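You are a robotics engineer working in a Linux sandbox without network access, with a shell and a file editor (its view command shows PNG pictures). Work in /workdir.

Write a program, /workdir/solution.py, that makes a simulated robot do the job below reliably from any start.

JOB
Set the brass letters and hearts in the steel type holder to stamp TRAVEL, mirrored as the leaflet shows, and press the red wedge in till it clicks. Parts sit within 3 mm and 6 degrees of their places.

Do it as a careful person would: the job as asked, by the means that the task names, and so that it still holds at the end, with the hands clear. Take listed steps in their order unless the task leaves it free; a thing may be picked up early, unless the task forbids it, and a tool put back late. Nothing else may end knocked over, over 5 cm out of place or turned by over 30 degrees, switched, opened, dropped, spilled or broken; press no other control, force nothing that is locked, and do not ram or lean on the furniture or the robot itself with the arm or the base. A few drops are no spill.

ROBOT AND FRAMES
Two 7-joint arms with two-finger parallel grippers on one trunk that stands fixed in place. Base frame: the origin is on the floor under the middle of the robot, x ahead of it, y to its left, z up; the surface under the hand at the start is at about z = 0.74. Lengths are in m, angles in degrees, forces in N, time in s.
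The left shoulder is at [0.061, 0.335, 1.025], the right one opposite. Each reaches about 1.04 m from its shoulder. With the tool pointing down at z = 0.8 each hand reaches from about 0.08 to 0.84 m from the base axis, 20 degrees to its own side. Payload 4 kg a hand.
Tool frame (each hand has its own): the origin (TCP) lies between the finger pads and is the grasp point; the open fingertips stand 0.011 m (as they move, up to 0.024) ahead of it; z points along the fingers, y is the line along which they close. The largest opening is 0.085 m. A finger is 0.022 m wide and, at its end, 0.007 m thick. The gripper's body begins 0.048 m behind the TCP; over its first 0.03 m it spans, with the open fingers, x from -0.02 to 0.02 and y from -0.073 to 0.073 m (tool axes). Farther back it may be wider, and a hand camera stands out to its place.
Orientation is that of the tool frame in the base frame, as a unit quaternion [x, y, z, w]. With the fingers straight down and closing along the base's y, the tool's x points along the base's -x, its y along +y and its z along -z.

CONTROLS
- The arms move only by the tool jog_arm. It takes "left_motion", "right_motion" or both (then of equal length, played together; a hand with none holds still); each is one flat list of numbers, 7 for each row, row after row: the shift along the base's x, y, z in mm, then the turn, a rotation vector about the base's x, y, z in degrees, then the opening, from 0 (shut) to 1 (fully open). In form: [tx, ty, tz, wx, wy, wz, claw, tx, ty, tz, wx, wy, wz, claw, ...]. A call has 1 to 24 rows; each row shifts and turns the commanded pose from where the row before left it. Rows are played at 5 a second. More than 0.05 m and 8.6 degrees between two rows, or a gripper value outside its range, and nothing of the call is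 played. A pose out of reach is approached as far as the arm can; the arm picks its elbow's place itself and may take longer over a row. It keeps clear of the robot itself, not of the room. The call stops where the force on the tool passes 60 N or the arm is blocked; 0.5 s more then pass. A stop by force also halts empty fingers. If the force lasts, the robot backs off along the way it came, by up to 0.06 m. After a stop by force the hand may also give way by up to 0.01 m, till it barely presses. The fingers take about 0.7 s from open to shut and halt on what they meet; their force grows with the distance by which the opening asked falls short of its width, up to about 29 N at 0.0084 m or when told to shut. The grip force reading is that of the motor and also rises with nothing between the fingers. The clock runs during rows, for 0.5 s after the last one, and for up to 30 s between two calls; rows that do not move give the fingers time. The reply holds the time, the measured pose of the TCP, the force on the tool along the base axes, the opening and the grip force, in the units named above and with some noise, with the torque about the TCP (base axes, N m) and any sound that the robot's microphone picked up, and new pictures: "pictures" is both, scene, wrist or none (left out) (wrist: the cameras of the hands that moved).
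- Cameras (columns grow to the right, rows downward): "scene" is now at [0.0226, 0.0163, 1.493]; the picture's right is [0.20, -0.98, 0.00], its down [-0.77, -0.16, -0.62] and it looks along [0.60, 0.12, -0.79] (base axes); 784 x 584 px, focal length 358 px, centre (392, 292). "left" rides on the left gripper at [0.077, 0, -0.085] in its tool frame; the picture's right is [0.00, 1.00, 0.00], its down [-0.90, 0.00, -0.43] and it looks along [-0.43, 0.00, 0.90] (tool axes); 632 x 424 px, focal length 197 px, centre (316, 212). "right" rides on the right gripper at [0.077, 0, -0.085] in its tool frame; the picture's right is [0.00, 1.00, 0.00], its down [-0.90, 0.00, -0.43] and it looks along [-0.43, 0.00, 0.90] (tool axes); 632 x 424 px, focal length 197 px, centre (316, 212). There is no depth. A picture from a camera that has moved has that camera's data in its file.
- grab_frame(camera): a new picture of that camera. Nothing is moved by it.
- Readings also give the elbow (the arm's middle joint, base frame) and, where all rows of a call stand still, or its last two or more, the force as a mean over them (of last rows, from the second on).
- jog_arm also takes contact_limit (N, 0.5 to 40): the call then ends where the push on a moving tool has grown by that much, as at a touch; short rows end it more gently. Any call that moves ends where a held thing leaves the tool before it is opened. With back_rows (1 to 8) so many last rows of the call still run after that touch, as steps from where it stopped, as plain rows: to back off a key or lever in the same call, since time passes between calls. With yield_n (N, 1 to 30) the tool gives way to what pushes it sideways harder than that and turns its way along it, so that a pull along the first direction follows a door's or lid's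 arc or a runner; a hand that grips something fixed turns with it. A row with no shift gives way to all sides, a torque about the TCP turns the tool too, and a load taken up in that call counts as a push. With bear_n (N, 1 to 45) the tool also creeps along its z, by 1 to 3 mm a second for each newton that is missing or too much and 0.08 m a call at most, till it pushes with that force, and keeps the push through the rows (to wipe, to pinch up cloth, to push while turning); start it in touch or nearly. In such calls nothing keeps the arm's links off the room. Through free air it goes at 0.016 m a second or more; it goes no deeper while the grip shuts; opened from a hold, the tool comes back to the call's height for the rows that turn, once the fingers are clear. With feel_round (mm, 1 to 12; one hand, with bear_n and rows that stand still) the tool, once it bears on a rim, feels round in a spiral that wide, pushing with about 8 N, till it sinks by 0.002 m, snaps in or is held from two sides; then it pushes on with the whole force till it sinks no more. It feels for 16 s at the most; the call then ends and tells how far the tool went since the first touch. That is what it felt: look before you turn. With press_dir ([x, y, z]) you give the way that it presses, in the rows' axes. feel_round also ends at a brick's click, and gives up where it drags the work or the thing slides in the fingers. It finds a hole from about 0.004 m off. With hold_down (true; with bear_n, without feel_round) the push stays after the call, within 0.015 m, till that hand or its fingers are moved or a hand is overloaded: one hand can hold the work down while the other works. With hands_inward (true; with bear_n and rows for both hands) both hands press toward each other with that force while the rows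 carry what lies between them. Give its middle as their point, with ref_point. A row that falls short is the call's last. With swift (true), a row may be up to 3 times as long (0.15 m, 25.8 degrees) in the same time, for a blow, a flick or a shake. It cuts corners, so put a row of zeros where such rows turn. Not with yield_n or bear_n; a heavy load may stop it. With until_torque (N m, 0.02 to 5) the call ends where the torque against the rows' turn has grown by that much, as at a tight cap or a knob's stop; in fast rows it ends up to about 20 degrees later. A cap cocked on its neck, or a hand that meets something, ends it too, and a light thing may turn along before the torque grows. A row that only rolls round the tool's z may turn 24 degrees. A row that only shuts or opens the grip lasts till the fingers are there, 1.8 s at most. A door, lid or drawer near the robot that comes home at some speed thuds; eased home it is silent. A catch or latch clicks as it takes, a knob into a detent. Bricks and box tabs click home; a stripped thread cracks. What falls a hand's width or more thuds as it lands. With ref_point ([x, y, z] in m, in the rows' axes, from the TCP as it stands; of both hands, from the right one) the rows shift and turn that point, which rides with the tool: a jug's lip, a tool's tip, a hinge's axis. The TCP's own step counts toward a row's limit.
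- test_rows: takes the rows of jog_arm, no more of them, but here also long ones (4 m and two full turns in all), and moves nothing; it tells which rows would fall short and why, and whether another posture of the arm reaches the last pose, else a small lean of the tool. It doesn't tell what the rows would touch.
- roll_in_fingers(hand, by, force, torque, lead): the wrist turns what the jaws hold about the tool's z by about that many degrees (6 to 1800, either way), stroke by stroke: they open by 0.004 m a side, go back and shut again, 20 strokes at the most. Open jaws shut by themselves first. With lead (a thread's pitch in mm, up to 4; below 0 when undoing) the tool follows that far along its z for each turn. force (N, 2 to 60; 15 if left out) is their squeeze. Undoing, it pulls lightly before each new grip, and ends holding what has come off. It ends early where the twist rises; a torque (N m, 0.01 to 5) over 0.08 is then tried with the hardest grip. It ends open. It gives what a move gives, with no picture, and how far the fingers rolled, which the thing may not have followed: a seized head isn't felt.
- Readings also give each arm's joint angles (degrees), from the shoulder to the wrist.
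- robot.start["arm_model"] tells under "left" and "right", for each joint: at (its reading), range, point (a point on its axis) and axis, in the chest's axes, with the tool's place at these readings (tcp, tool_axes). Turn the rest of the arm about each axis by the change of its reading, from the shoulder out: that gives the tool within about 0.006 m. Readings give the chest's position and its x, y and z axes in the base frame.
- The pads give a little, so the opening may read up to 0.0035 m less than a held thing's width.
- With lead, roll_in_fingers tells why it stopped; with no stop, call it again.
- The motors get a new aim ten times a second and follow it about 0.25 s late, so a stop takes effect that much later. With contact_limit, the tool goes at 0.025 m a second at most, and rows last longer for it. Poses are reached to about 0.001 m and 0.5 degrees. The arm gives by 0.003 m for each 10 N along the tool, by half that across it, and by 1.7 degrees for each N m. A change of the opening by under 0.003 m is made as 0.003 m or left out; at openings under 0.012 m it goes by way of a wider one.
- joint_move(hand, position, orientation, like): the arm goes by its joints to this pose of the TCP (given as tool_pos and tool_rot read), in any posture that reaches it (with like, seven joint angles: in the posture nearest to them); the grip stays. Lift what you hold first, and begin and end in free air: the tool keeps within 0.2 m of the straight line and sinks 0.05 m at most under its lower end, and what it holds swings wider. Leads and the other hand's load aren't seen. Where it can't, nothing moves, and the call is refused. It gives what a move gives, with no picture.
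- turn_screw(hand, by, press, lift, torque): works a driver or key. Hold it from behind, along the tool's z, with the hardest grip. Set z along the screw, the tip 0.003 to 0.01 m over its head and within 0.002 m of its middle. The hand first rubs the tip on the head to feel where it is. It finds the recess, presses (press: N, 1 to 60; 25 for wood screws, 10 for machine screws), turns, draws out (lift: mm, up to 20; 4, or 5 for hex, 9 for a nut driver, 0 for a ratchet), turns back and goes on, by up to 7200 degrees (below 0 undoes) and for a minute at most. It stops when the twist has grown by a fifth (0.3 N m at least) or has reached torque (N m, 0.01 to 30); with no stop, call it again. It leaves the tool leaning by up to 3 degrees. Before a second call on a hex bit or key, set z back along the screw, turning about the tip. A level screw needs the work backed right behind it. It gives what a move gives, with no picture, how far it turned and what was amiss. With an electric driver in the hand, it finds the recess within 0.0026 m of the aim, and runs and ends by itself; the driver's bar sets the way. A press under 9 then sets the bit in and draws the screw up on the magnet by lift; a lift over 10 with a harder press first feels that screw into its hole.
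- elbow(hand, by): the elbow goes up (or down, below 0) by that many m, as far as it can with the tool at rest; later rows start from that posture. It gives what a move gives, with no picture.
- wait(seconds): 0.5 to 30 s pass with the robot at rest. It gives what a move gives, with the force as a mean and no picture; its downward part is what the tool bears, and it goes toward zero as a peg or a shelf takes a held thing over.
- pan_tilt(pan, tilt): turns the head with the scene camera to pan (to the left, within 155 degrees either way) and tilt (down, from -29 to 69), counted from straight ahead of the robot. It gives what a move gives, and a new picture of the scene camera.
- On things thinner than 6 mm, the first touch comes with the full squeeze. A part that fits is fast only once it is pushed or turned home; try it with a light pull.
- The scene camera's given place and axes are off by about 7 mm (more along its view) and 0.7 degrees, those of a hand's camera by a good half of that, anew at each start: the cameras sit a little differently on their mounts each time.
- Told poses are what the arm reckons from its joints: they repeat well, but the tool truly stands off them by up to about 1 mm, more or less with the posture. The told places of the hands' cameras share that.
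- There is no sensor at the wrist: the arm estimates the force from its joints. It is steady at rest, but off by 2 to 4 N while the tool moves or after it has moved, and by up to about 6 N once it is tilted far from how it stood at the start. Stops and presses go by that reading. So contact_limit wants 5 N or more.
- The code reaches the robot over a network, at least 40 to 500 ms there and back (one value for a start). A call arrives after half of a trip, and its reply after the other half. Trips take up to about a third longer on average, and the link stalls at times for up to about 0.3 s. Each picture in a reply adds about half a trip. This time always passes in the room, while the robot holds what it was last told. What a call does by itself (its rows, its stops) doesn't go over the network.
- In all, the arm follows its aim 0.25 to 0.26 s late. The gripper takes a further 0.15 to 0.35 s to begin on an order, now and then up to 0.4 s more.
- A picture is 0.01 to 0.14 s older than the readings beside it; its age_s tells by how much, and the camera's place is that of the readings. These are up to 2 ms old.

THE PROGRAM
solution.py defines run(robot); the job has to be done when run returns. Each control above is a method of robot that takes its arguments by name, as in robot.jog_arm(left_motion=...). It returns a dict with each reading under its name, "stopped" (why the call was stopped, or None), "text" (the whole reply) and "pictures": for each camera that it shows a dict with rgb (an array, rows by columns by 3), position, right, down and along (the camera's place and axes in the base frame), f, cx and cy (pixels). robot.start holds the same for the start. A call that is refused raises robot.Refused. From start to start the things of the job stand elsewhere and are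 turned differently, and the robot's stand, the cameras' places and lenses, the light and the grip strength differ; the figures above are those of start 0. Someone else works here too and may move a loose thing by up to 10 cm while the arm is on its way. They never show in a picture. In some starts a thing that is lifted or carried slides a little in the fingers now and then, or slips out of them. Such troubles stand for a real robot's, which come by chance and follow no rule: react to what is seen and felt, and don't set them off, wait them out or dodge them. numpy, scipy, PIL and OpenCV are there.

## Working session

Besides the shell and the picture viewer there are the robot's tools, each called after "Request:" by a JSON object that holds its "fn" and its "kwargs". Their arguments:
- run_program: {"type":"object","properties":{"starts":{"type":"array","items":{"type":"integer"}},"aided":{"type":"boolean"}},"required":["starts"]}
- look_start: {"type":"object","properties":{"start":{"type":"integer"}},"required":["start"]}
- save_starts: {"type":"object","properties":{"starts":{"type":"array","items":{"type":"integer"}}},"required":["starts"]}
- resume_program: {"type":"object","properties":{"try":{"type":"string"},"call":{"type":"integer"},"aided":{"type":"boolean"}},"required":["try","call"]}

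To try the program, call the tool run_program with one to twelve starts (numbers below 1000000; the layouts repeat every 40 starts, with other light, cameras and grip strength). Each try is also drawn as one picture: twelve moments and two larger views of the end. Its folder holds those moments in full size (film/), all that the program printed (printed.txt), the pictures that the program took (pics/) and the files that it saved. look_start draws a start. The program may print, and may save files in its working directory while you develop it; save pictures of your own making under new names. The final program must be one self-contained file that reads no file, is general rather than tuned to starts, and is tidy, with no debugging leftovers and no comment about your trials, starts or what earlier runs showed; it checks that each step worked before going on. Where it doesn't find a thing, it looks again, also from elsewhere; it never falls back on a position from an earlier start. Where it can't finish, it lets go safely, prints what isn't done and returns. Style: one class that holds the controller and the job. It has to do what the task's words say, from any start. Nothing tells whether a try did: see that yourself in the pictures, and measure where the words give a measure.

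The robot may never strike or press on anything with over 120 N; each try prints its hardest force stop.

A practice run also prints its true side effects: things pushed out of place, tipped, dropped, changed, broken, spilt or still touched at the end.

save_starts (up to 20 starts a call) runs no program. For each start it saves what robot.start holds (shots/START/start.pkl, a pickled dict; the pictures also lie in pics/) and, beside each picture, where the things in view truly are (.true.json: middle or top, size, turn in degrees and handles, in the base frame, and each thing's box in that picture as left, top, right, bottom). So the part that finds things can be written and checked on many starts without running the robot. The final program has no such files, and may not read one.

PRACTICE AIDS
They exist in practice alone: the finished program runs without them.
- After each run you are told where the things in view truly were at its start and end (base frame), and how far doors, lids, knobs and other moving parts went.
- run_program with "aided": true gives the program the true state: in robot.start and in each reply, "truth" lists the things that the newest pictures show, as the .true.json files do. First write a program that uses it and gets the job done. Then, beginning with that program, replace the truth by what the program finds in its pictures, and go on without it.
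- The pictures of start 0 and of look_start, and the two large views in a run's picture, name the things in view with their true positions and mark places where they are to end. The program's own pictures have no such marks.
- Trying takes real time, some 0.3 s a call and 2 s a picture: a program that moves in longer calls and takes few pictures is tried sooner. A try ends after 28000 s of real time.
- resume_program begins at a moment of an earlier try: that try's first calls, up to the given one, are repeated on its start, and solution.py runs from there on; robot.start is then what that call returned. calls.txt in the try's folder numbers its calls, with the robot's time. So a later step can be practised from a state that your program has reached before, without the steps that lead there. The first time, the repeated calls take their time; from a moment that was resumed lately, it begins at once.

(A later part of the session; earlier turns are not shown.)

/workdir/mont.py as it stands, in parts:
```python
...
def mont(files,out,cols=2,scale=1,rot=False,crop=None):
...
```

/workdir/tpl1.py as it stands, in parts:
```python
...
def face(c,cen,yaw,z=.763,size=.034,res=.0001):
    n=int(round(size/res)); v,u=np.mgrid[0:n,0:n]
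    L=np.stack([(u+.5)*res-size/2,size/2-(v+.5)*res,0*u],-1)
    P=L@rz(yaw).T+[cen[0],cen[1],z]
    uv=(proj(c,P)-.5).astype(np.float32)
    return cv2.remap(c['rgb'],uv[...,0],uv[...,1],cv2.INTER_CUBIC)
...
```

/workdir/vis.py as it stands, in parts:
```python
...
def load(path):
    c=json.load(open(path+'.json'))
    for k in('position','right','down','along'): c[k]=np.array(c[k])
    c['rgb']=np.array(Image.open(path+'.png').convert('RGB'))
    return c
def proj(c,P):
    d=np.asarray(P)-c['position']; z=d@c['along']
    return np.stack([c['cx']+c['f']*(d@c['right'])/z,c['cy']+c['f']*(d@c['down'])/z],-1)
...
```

```bash
cd /workdir; ls; echo ------; cat src/10_head.py; echo ------; cat src/30_motion.py; echo ------; cat ex2.py
```

```text
base.py
base2.py
ex1.py
ex2.py
lst.py
mont.py
pics
runs
shots
solution.py
src
start0
tmp
tpl1.py
truth.py
vis.py
------
"""Sets the brass type for TRAVEL in the steel holder and locks it with the red wedge.

Lengths are in metres and angles in degrees. A pose is a pair (position, rotation matrix) in the base frame.
A part's own axes: x along the line of type (away from the handle), y from its nick to its back, z out of its face.
"""
import itertools
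from types import SimpleNamespace

import cv2
import numpy as np
from scipy import ndimage
from scipy.optimize import least_squares
from scipy.spatial.transform import Rotation

MM = 0.001
UP = np.array([0.0, 0.0, 1.0])
HANDS = ("left", "right")
POINTING_DOWN = np.diag([-1.0, 1.0, -1.0])
FULL_GAP = 85 * MM
FINGER_REACH = 23.5 * MM
FINGER_HALF_WIDTH = 11 * MM
CAMERA_MOUNT = np.array([77.0, 0.0, -85.0]) * MM
------


class TypeSetter:
    """The controller of both arms, and the job."""

    # ---------------------------------------------------------------- geometry

    @staticmethod
    def turn(axis, degrees):
        return Rotation.from_rotvec(np.radians(degrees) * np.asarray(axis, float)).as_matrix()

    @staticmethod
    def rotation(vector):
        return Rotation.from_rotvec(vector, degrees=True).as_matrix()

    @staticmethod
    def rotation_vector(matrix):
        return Rotation.from_matrix(matrix).as_rotvec(degrees=True)

    @staticmethod
    def unit(vector):
        return vector / max(np.linalg.norm(vector), 1e-9)

    @staticmethod
    def wrap(degrees):
        return (degrees + 180.0) % 360.0 - 180.0

    @staticmethod
    def heading(vector):
        return np.degrees(np.arctan2(vector[1], vector[0]))

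    def tool_axes(self, yaw, lean=(0.0, 0.0, 0.0)):
        """The tool pointing down, turned by yaw about the vertical and then leaned by a level rotation vector."""
        return self.rotation(lean) @ self.turn(UP, yaw) @ POINTING_DOWN

    def yaw_and_lean(self, axes):
        lean = self.unit(np.cross(-UP, axes[:, 2])) * np.degrees(np.arccos(np.clip(-axes[2, 2], -1, 1)))
        return self.heading(-self.rotation(-lean) @ axes[:, 0]), lean

    # ---------------------------------------------------------------- arms

    def read_arms(self):
        """Shoulder, link lengths and the sense of the last joint of each arm."""
        arms = {}
        for hand in HANDS:
            model = self.state["arm_model"][hand]
            shoulder, elbow, wrist = (np.array(model["point"][joint]) for joint in (1, 3, 5))
            arms[hand] = SimpleNamespace(
                shoulder=self.state["chest position"] + shoulder @ np.array(self.state["chest axes"]),
                upper=np.linalg.norm(elbow - shoulder), fore=np.linalg.norm(wrist - elbow),
                hand=np.linalg.norm(model["tcp"] - wrist),
                sense=np.sign(np.dot(model["axis"][6], model["tool_axes"][2])))
        return arms

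    def pose(self, hand):
        return np.array(self.state[f"{hand}_tool_pos"]), Rotation.from_quat(self.state[f"{hand}_tool_rot"]).as_matrix()

    def force(self, hand):
        return np.array(self.state.get(f"{hand}_mean force", self.state[f"{hand}_contact_force"]))

    def posture(self, hand, position, axes):
        """With the elbow up: the share of the arm's length in use, the wrist's bend and its roll."""
        arm = self.arms[hand]
        line = position - arm.hand * axes[:, 2] - arm.shoulder
        length = np.linalg.norm(line)
        line = line / length
        along = np.clip((length ** 2 + arm.fore ** 2 - arm.upper ** 2) / (2 * length * arm.fore), -1, 1)
        forearm = along * line - np.sqrt(1 - along ** 2) * self.unit(UP - line[2] * line)
        local = forearm @ axes
        return length / (arm.upper + arm.fore), np.degrees(np.arccos(local[2])), -arm.sense * self.heading(local)

    def wrist_roll(self, hand, pose):
        """The reading that the last joint would have at a pose."""
        change = self.posture(hand, *pose)[2] - self.posture(hand, *self.pose(hand))[2]
        return self.wrap(self.state[f"{hand}_joint angles"][6] + change)

    def strain(self, hand, pose):
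        """How awkward a pose is for the arm: 0 when easy, infinite when out of reach."""
        stretch, bend, _ = self.posture(hand, *pose)
        if not (0.38 < stretch < 0.984 and 18 < bend < 110):
            return np.inf
        return (max(0, stretch - 0.94) / 0.03) ** 2 + max(0, abs(self.wrist_roll(hand, pose)) - 140) / 10

    def line(self, start, goal, step=45 * MM, winding=0):
        """Poses a row apart from start to goal, with so many full turns of the wrist added."""
        (yaw, lean), (goal_yaw, goal_lean) = self.yaw_and_lean(start[1]), self.yaw_and_lean(goal[1])
        spin = self.wrap(goal_yaw - yaw) + 360 * winding
        rows = max(np.linalg.norm(goal[0] - start[0]) / step, np.hypot(spin, np.linalg.norm(goal_lean - lean)) / 8.2)
        return [(start[0] + t * (goal[0] - start[0]), self.tool_axes(yaw + t * spin, lean + t * (goal_lean - lean)))
                for t in np.linspace(0, 1, int(rows) + 2)[1:]]

    def play(self, hand, poses, gap=None, rest=0, **options):
        """Runs the hand through the poses and rests so many rows. Tells whether it arrived."""
        if gap is not None:
            self.gap[hand] = gap
        poses = list(poses) or [self.aim[hand]]
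        poses += poses[-1:] * rest
        while poses:
            batch, poses = poses[:24], poses[24:]
            rows = []
            for position, axes in batch:
                rows += [*(position - self.aim[hand][0]) / MM, *self.rotation_vector(axes @ self.aim[hand][1].T),
                         min(1.0, self.gap[hand] / FULL_GAP)]
                self.aim[hand] = (position, axes)
            self.state = self.robot.jog_arm(**{f"{hand}_motion": [float(value) for value in rows]}, **options)
            position, axes = self.pose(hand)
            miss, twist = position - self.aim[hand][0], self.rotation_vector(axes @ self.aim[hand][1].T)
            if self.pressing and not self.state["stopped"]:
                continue
            if self.state["stopped"] or np.linalg.norm(miss) > 4 * MM or np.linalg.norm(twist) > 2:
                self.aim[hand] = (position, axes)
                return False
            if np.linalg.norm(miss) < 1.5 * MM or "contact_limit" not in options:
                self.aim[hand] = (self.aim[hand][0] + 0.4 * miss, self.rotation(0.3 * twist) @ self.aim[hand][1])
        return True

    def move(self, hand, pose, step=45 * MM, **options):
        return self.play(hand, self.line(self.aim[hand], pose, step), **options)

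    def shift(self, hand, by, step=15 * MM, **options):
        position, axes = self.aim[hand]
        return self.move(hand, (position + by, axes), step, **options)

    def turning_line(self, hand, start, goal, roll, step):
        """The line whose winding keeps the last joint, which starts at roll, inside its range."""
        poses = self.line(start, goal, step)
        rolls = np.array([self.posture(hand, *pose)[2] for pose in [start] + poses])
        excess = round((roll + self.wrap(np.diff(rolls)).sum()) / 360)
        return self.line(start, goal, step, excess * self.arms[hand].sense) if excess else poses
------
import pickle
class Dev(TypeSetter):
    def __init__(s,robot):
        s.robot=robot; s.state=robot.start; s.arms=s.read_arms(); s.pressing=False
        s.aim={h:s.pose(h) for h in HANDS}; s.gap={h:FULL_GAP for h in HANDS}
    def go(s,h,pose):
        pr=s.wrist_roll(h,pose)
        ok=s.play(h,s.turning_line(h,s.aim[h],pose,s.state[h+'_joint angles'][6],.045))
        print(h,ok,'pred',round(pr),np.round(s.posture(h,*pose),2),s.state[h+'_joint angles'],np.round((s.pose(h)[0]-pose[0])/MM,1))
        return ok
def run(robot):
    b=Dev(robot); shots=[]
    def snap(h,tag):
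        b.play(h,[],pictures='wrist')
        shots.append(dict(hand=h,tag=tag,pic=b.state['pictures'][h],pose=b.pose(h),truth=b.state['truth']))
    def park(h):
        b.shift(h,.08*UP,.04); b.go(h,(np.array([.33,.52 if h=='left' else -.52,1.0]),b.tool_axes(70 if h=='left' else -70)))
    park('right'); park('left')
    r=robot.grab_frame(camera='scene'); shots.append(dict(hand='scene',tag='scene',pic=r['pictures']['scene'],truth=r['truth']))
    T={}
    for t in robot.start['truth']+r['truth']:
        if 'type' in t['name'] or 'brass heart' in t['name']: T[(t['name'],tuple(t['centre']))]=t
    hold=np.array([t for t in T.values() if 'holder' in t['name']][0]['centre'])-[0,.0385,0]
    for h in HANDS:
        for yaw,z in ((0,.9),(0,.81),(90,.81),(90,.88),(180,.84),(-90,.88),(-90,.81)):
            yaw=yaw if h=='left' else -yaw
            p=hold+b.turn(UP,yaw)@[.04,0,0]; p[2]=z
            if h=='right': p[1]-=.06
            b.go(h,(p,b.tool_axes(yaw))); snap(h,'cal')
        for t in list(T.values()):
            c=np.array(t['centre'])
            if 'holder' in t['name'] or (c[1]>-.0)!=(h=='left') or c[0]>.7 or abs(c[1]-hold[1])>.29: continue
            for yaw in ((20,120) if h=='left' else (-20,-120)):
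                Z=b.turn(UP,yaw)
                R=Z@b.turn([0,1,0],-10)@POINTING_DOWN
                cam=c+[0,0,.105]-Z@[.005,0,0]
                pose=(cam-R@CAMERA_MOUNT,R)
                if np.isfinite(b.strain(h,pose)) and pose[0][0]<hold[0]+.17:
                    b.go(h,pose); snap(h,t['name'])
                    for u in b.state['truth']:
                        if 'letter' in u['name'] and not any(k[0]==u['name'] for k in T): T[(u['name'],0)]=u
        park(h)
    pickle.dump(shots,open('shots.pkl','wb'))
```

```bash
cd /workdir; cat mont.py vis.py tpl1.py truth.py lst.py; ls runs; ls runs/012_start43 runs/012_start52; ls runs/012_start43/pics | head -80
```

```text
import sys
from PIL import Image, ImageDraw
def mont(files,out,cols=2,scale=1,rot=False,crop=None):
    ims=[]
    for f in files:
        im=Image.open(f).convert('RGB')
        if crop: im=im.crop(crop)
        if rot: im=im.rotate(180)
        im=im.resize((int(im.width*scale),int(im.height*scale)),Image.LANCZOS)
        ImageDraw.Draw(im).text((3,3),f.split('/')[-1],fill=(255,0,255))
        ims.append(im)
    w=max(i.width for i in ims);h=max(i.height for i in ims)
    W=Image.new('RGB',(w*cols,h*((len(ims)+cols-1)//cols)))
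    for i,im in enumerate(ims): W.paste(im,((i%cols)*w,(i//cols)*h))
    W.save(out)
import json,numpy as np,cv2
from PIL import Image
def load(path):
    c=json.load(open(path+'.json'))
    for k in('position','right','down','along'): c[k]=np.array(c[k])
    c['rgb']=np.array(Image.open(path+'.png').convert('RGB'))
    return c
def proj(c,P):
    d=np.asarray(P)-c['position']; z=d@c['along']
    return np.stack([c['cx']+c['f']*(d@c['right'])/z,c['cy']+c['f']*(d@c['down'])/z],-1)
def rect(c,cx,cy,z,w,h,res,off=-0.5):
    # picture seen as from the robot: up=+x, left=+y
    v,u=np.mgrid[0:int(h/res),0:int(w/res)]
    P=np.stack([cx+h/2-(v+.5)*res,cy+w/2-(u+.5)*res,np.full(u.shape,z)],-1)
    uv=(proj(c,P)+off).astype(np.float32)
    return cv2.remap(c['rgb'],uv[...,0],uv[...,1],cv2.INTER_CUBIC)
import pickle,numpy as np,cv2
from PIL import Image
from vis import *
from scipy.spatial.transform import Rotation as Rot
def rz(d): return Rot.from_euler('z',d,degrees=True).as_matrix()
def face(c,cen,yaw,z=.763,size=.034,res=.0001):
    n=int(round(size/res)); v,u=np.mgrid[0:n,0:n]
    L=np.stack([(u+.5)*res-size/2,size/2-(v+.5)*res,0*u],-1)
    P=L@rz(yaw).T+[cen[0],cen[1],z]
    uv=(proj(c,P)-.5).astype(np.float32)
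    return cv2.remap(c['rgb'],uv[...,0],uv[...,1],cv2.INTER_CUBIC)
if __name__=='__main__':
    ims=[]
    for run in('011_start1',):
        S=pickle.load(open(f'runs/{run}/shots.pkl','rb'))
        for s in S:
            if 'type' in s['tag'] or 'heart' in s['tag']:
                c=s['pic']
                t=min([t for t in s['truth'] if t['name']==s['tag']],key=lambda t:np.linalg.norm(np.array(t['centre'])-c['position']))
                ims.append(face(c,t['centre'],t['yaw'],res=.00017))
    while len(ims)%8: ims.append(ims[0]*0)
    Image.fromarray(np.vstack([np.hstack(ims[i:i+8]) for i in range(0,len(ims),8)])).save('tmp/a.png')
import json,glob
def things(s):
    th={}
    for f in glob.glob(f'shots/{s}/pics/*.true.json'):
        for t in json.load(open(f))['things']:
            th[(t['name'],tuple(t.get('centre',t.get('top',[]))))]=t
    return [th[k] for k in sorted(th)]
import json,sys,glob
for s in map(int,sys.argv[1:]):
    th={}
    for f in glob.glob(f'shots/{s}/pics/*.true.json'):
        for t in json.load(open(f))['things']:
            th[(t['name'],tuple(t.get('centre',t.get('top',[]))))]=t
    print('start',s)
    for k in sorted(th):
        t=th[k]
        print('  ',{a:b for a,b in t.items() if a!='box'})
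002_start1
004_start1
005_start1
006_start1
007_start1
008_start1
009_start1
010_start1
011_start1
011_start43
012_start43
012_start52
runs/012_start43:
calls.txt
film
film.png
pics
printed.txt
shots.pkl
solution.py

runs/012_start52:
calls.txt
film
film.png
pics
printed.txt
shots.pkl
solution.py
000_left.json
000_left.png
000_right.json
000_right.png
000_scene.json
000_scene.png
006_scene.json
006_scene.png
008_left.json
008_left.png
011_left.json
011_left.png
014_left.json
014_left.png
016_left.json
016_left.png
019_left.json
019_left.png
021_left.json
021_left.png
024_left.json
024_left.png
028_left.json
028_left.png
031_left.json
031_left.png
033_left.json
033_left.png
036_left.json
036_left.png
039_left.json
039_left.png
041_left.json
041_left.png
044_left.json
044_left.png
049_right.json
049_right.png
052_right.json
052_right.png
055_right.json
055_right.png
057_right.json
057_right.png
060_right.json
060_right.png
062_right.json
062_right.png
065_right.json
065_right.png
069_right.json
069_right.png
072_right.json
072_right.png
074_right.json
074_right.png
077_right.json
077_right.png
079_right.json
079_right.png
082_right.json
082_right.png
084_right.json
084_right.png
087_right.json
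087_right.png
089_right.json
089_right.png
```

```bash
cd /workdir; python -c "
import pickle,numpy as np
from PIL import Image
for run in ('012_start43','012_start52'):
    S=pickle.load(open(f'runs/{run}/shots.pkl','rb'))
    print(run,[(s['hand'],s['tag']) for s in S])
    print(S[1]['pic'].keys(), S[1]['pic']['f'], S[-1]['pic']['f'], S[0]['pic']['f'])
    for t in S[0]['truth']: print(t)
"
python -c "
from mont import mont
import glob
f=sorted(glob.glob('runs/012_start43/pics/0[0-2][0-9]_left.png'))[1:9]
mont(f,'tmp/a.png',cols=3,scale=1,rot=True)"
```

```text
012_start43 [('scene', 'scene'), ('left', 'cal'), ('left', 'cal'), ('left', 'cal'), ('left', 'cal'), ('left', 'cal'), ('left', 'cal'), ('left', 'cal'), ('left', 'letter l type'), ('left', 'letter l type'), ('left', 'letter v type'), ('left', 'letter a type'), ('left', 'letter r type'), ('left', 'letter r type'), ('left', 'letter y type'), ('right', 'cal'), ('right', 'cal'), ('right', 'cal'), ('right', 'cal'), ('right', 'cal'), ('right', 'cal'), ('right', 'cal'), ('right', 'letter e type'), ('right', 'letter e type'), ('right', 'letter t type'), ('right', 'letter t type'), ('right', 'brass heart'), ('right', 'brass heart'), ('right', 'letter k type'), ('right', 'letter k type'), ('right', 'letter f type')]
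dict_keys(['position', 'right', 'down', 'along', 'f', 'cx', 'cy', 'age_s', 'rgb']) 196.8 196.8 362.6
{'name': 'brass heart', 'centre': [0.514, 0.336, 0.752], 'size': [0.015, 0.022, 0.023], 'yaw': 115.0, 'tilt': 0, 'foot_top_z': [0.74, 0.763]}
{'name': 'letter l type', 'centre': [0.62, 0.151, 0.752], 'size': [0.017, 0.022, 0.023], 'yaw': 125.0, 'tilt': 0, 'foot_top_z': [0.74, 0.763]}
{'name': 'letter e type', 'centre': [0.461, -0.14, 0.752], 'size': [0.017, 0.022, 0.023], 'yaw': -88.0, 'tilt': 0, 'foot_top_z': [0.74, 0.763]}
{'name': 'letter v type', 'centre': [0.653, 0.235, 0.752], 'size': [0.02, 0.022, 0.023], 'yaw': -94.0, 'tilt': 0, 'foot_top_z': [0.74, 0.763]}
{'name': 'letter a type', 'centre': [0.672, 0.003, 0.752], 'size': [0.02, 0.022, 0.023], 'yaw': 68.0, 'tilt': 0, 'foot_top_z': [0.74, 0.763]}
{'name': 'letter r type', 'centre': [0.623, 0.052, 0.752], 'size': [0.018, 0.022, 0.023], 'yaw': 179.0, 'tilt': 0, 'foot_top_z': [0.74, 0.763]}
{'name': 'letter t type', 'centre': [0.494, -0.31, 0.752], 'size': [0.016, 0.022, 0.023], 'yaw': 93.0, 'tilt': 0, 'foot_top_z': [0.74, 0.763]}
{'name': 'brass heart', 'centre': [0.609, -0.232, 0.752], 'size': [0.015, 0.022, 0.023], 'yaw': -108.0, 'tilt': 0, 'foot_top_z': [0.74, 0.763]}
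{'name': 'locking wedge', 'centre': [0.609, 0.231, 0.748], 'size': [0.016, 0.022, 0.021], 'yaw': -173.0, 'tilt': 90, 'foot_top_z': [0.74, 0.756]}
{'name': 'brass candle cup', 'centre': [0.355, 0.518, 0.752], 'size': [0.025, 0.025, 0.025], 'yaw': 180.0, 'tilt': 0, 'foot_top_z': [0.74, 0.765]}
{'name': 'brass candle cup', 'centre': [0.355, 0.59, 0.752], 'size': [0.025, 0.025, 0.025], 'yaw': 180.0, 'tilt': 0, 'foot_top_z': [0.74, 0.765]}
{'name': 'brass candle cup', 'centre': [0.355, 0.446, 0.752], 'size': [0.025, 0.025, 0.025], 'yaw': 180.0, 'tilt': 0, 'foot_top_z': [0.74, 0.765]}
{'name': 'brass candle cup', 'centre': [0.415, 0.554, 0.752], 'size': [0.025, 0.025, 0.025], 'yaw': 180.0, 'tilt': 0, 'foot_top_z': [0.74, 0.765]}
{'name': 'brass candle cup', 'centre': [0.415, 0.482, 0.752], 'size': [0.025, 0.025, 0.025], 'yaw': 180.0, 'tilt': 0, 'foot_top_z': [0.74, 0.765]}
{'name': 'five figure', 'centre': [0.52, 0.518, 0.776], 'size': [0.025, 0.022, 0.062], 'yaw': -90.0, 'tilt': 0, 'foot_top_z': [0.745, 0.807]}
{'name': 'corner post', 'centre': [0.55, -0.49, 0.798], 'size': [0.018, 0.018, 0.106], 'yaw': -90.0, 'tilt': 0, 'foot_top_z': [0.745, 0.851]}
012_start52 [('scene', 'scene'), ('left', 'cal'), ('left', 'cal'), ('left', 'cal'), ('left', 'cal'), ('left', 'cal'), ('left', 'cal'), ('left', 'cal'), ('left', 'brass heart'), ('left', 'brass heart'), ('left', 'letter r type'), ('left', 'letter r type'), ('left', 'letter y type'), ('right', 'cal'), ('right', 'cal'), ('right', 'cal'), ('right', 'cal'), ('right', 'cal'), ('right', 'cal'), ('right', 'cal'), ('right', 'letter e type'), ('right', 'letter e type'), ('right', 'letter a type'), ('right', 'brass heart'), ('right', 'brass heart'), ('right', 'letter k type'), ('right', 'letter k type'), ('right', 'letter f type')]
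dict_keys(['position', 'right', 'down', 'along', 'f', 'cx', 'cy', 'age_s', 'rgb']) 196.8 196.8 367.3
{'name': 'brass heart', 'centre': [0.624, 0.138, 0.752], 'size': [0.015, 0.022, 0.023], 'yaw': 137.0, 'tilt': 0, 'foot_top_z': [0.74, 0.763]}
{'name': 'letter l type', 'centre': [0.604, 0.27, 0.752], 'size': [0.017, 0.022, 0.023], 'yaw': 20.0, 'tilt': 0, 'foot_top_z': [0.74, 0.763]}
{'name': 'letter e type', 'centre': [0.641, -0.094, 0.752], 'size': [0.017, 0.022, 0.023], 'yaw': -172.0, 'tilt': 0, 'foot_top_z': [0.74, 0.763]}
{'name': 'letter v type', 'centre': [0.659, 0.22, 0.752], 'size': [0.02, 0.022, 0.023], 'yaw': -98.0, 'tilt': 0, 'foot_top_z': [0.74, 0.763]}
{'name': 'letter a type', 'centre': [0.404, -0.335, 0.752], 'size': [0.02, 0.022, 0.023], 'yaw': -114.0, 'tilt': 0, 'foot_top_z': [0.74, 0.763]}
{'name': 'letter r type', 'centre': [0.491, 0.052, 0.752], 'size': [0.018, 0.022, 0.023], 'yaw': -100.0, 'tilt': 0, 'foot_top_z': [0.74, 0.763]}
{'name': 'letter t type', 'centre': [0.728, -0.064, 0.752], 'size': [0.016, 0.022, 0.023], 'yaw': 147.0, 'tilt': 0, 'foot_top_z': [0.74, 0.763]}
{'name': 'brass heart', 'centre': [0.482, -0.069, 0.752], 'size': [0.015, 0.022, 0.023], 'yaw': -6.0, 'tilt': 0, 'foot_top_z': [0.74, 0.763]}
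{'name': 'locking wedge', 'centre': [0.633, -0.258, 0.748], 'size': [0.016, 0.022, 0.021], 'yaw': -141.0, 'tilt': 90, 'foot_top_z': [0.74, 0.756]}
{'name': 'brass candle cup', 'centre': [0.355, 0.54, 0.752], 'size': [0.025, 0.025, 0.025], 'yaw': 180.0, 'tilt': 0, 'foot_top_z': [0.74, 0.765]}
{'name': 'brass candle cup', 'centre': [0.355, 0.468, 0.752], 'size': [0.025, 0.025, 0.025], 'yaw': 180.0, 'tilt': 0, 'foot_top_z': [0.74, 0.765]}
{'name': 'brass candle cup', 'centre': [0.415, 0.504, 0.752], 'size': [0.025, 0.025, 0.025], 'yaw': 180.0, 'tilt': 0, 'foot_top_z': [0.74, 0.765]}
{'name': 'brass candle cup', 'centre': [0.415, 0.432, 0.752], 'size': [0.025, 0.025, 0.025], 'yaw': 180.0, 'tilt': 0, 'foot_top_z': [0.74, 0.765]}
{'name': 'brass candle cup', 'centre': [0.355, 0.396, 0.752], 'size': [0.025, 0.025, 0.025], 'yaw': 180.0, 'tilt': 0, 'foot_top_z': [0.74, 0.765]}
{'name': 'flower figure', 'centre': [0.52, 0.536, 0.773], 'size': [0.039, 0.022, 0.057], 'yaw': -90.0, 'tilt': 0, 'foot_top_z': [0.745, 0.802]}
{'name': 'five figure', 'centre': [0.52, 0.468, 0.776], 'size': [0.025, 0.022, 0.062], 'yaw': -90.0, 'tilt': 0, 'foot_top_z': [0.745, 0.807]}
```

View /workdir/tmp/a.png

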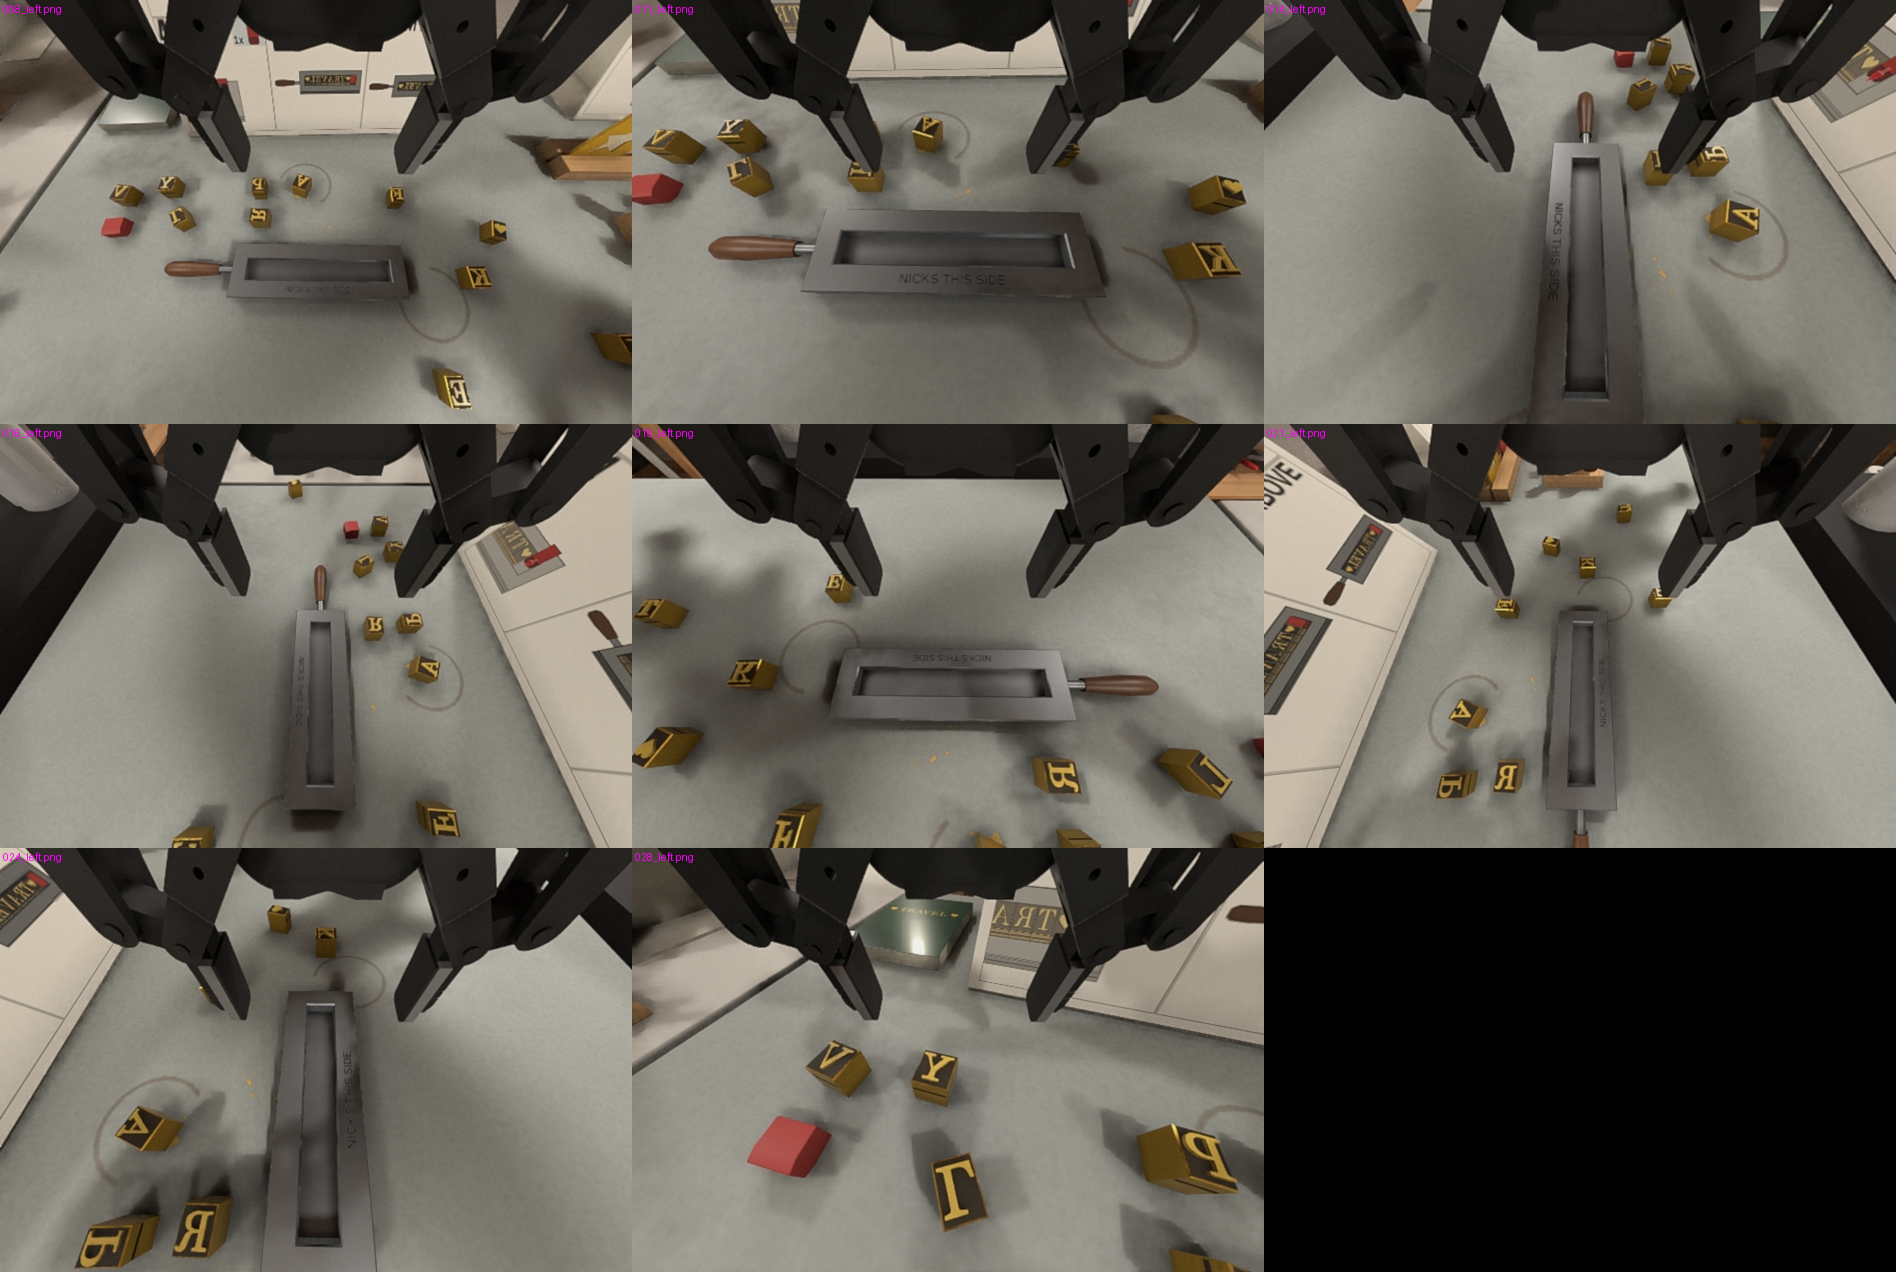

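View /workdir/runs/012_start43/pics/006_scene.png

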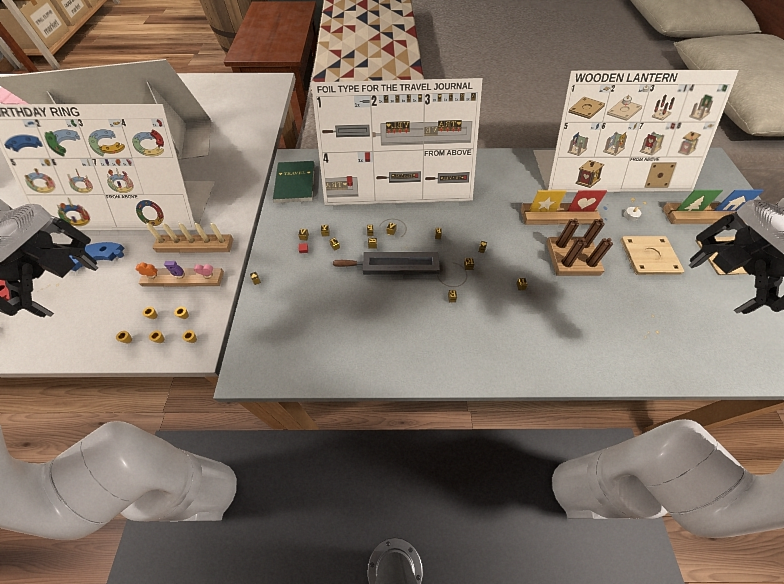

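```bash
cd /workdir; cat > t2.py <<'E'
import pickle,numpy as np,cv2
from PIL import Image
from vis import *
from tpl1 import face,rz
def alltruth(S):
    T={}
    for s in S:
        for t in s['truth']:
            if 'letter' in t['name'] or t['name']=='brass heart' or 'wedge' in t['name'] or 'holder' in t['name']: T[(t['name'],tuple(t['centre']))]=t
    return list(T.values())
if __name__=='__main__':
    ims=[]
    for run in('012_start43','012_start52'):
        S=pickle.load(open(f'runs/{run}/shots.pkl','rb'))
        T=alltruth(S); print(len(T),[t for t in T if 'holder' in t['name']])
        for s in S[1:]:
            c=s['pic']
            for t in T:
                if 'holder' in t['name'] or 'wedge' in t['name']: continue
                d=np.array(t['centre'])+[0,0,.011]-c['position']
                ang=np.degrees(np.arccos(-d[2]/np.linalg.norm(d)))
                uv=proj(c,np.array(t['centre']))
                if ang<28 and np.linalg.norm(d)<.16 and 30<uv[1]<235:
                    ims.append((t['name'],face(c,t['centre'],t['yaw'],res=.0002)))
    ims.sort(key=lambda a:a[0]); ims=[i[1] for i in ims]
    while len(ims)%10: ims.append(ims[0]*0)
    Image.fromarray(np.vstack([np.hstack(ims[i:i+10]) for i in range(0,len(ims),10)])).save('tmp/a.png')
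E
python t2.py
```

```text
16 [{'name': 'steel type holder', 'centre': [0.56, 0.018, 0.749], 'size': [0.265, 0.058, 0.019], 'yaw': -90.0, 'tilt': 0, 'foot_top_z': [0.74, 0.758]}, {'name': 'post holder', 'centre': [0.58, -0.46, 0.75], 'size': [0.11, 0.11, 0.021], 'yaw': -90.0, 'tilt': 0, 'foot_top_z': [0.74, 0.761]}, {'name': 'panel holder', 'centre': [0.725, -0.46, 0.751], 'size': [0.2, 0.06, 0.022], 'yaw': -90.0, 'tilt': 0, 'foot_top_z': [0.74, 0.762]}]
15 [{'name': 'steel type holder', 'centre': [0.56, -0.032, 0.749], 'size': [0.265, 0.058, 0.019], 'yaw': -90.0, 'tilt': 0, 'foot_top_z': [0.74, 0.758]}, {'name': 'post holder', 'centre': [0.58, -0.51, 0.75], 'size': [0.11, 0.11, 0.021], 'yaw': -90.0, 'tilt': 0, 'foot_top_z': [0.74, 0.761]}]
```

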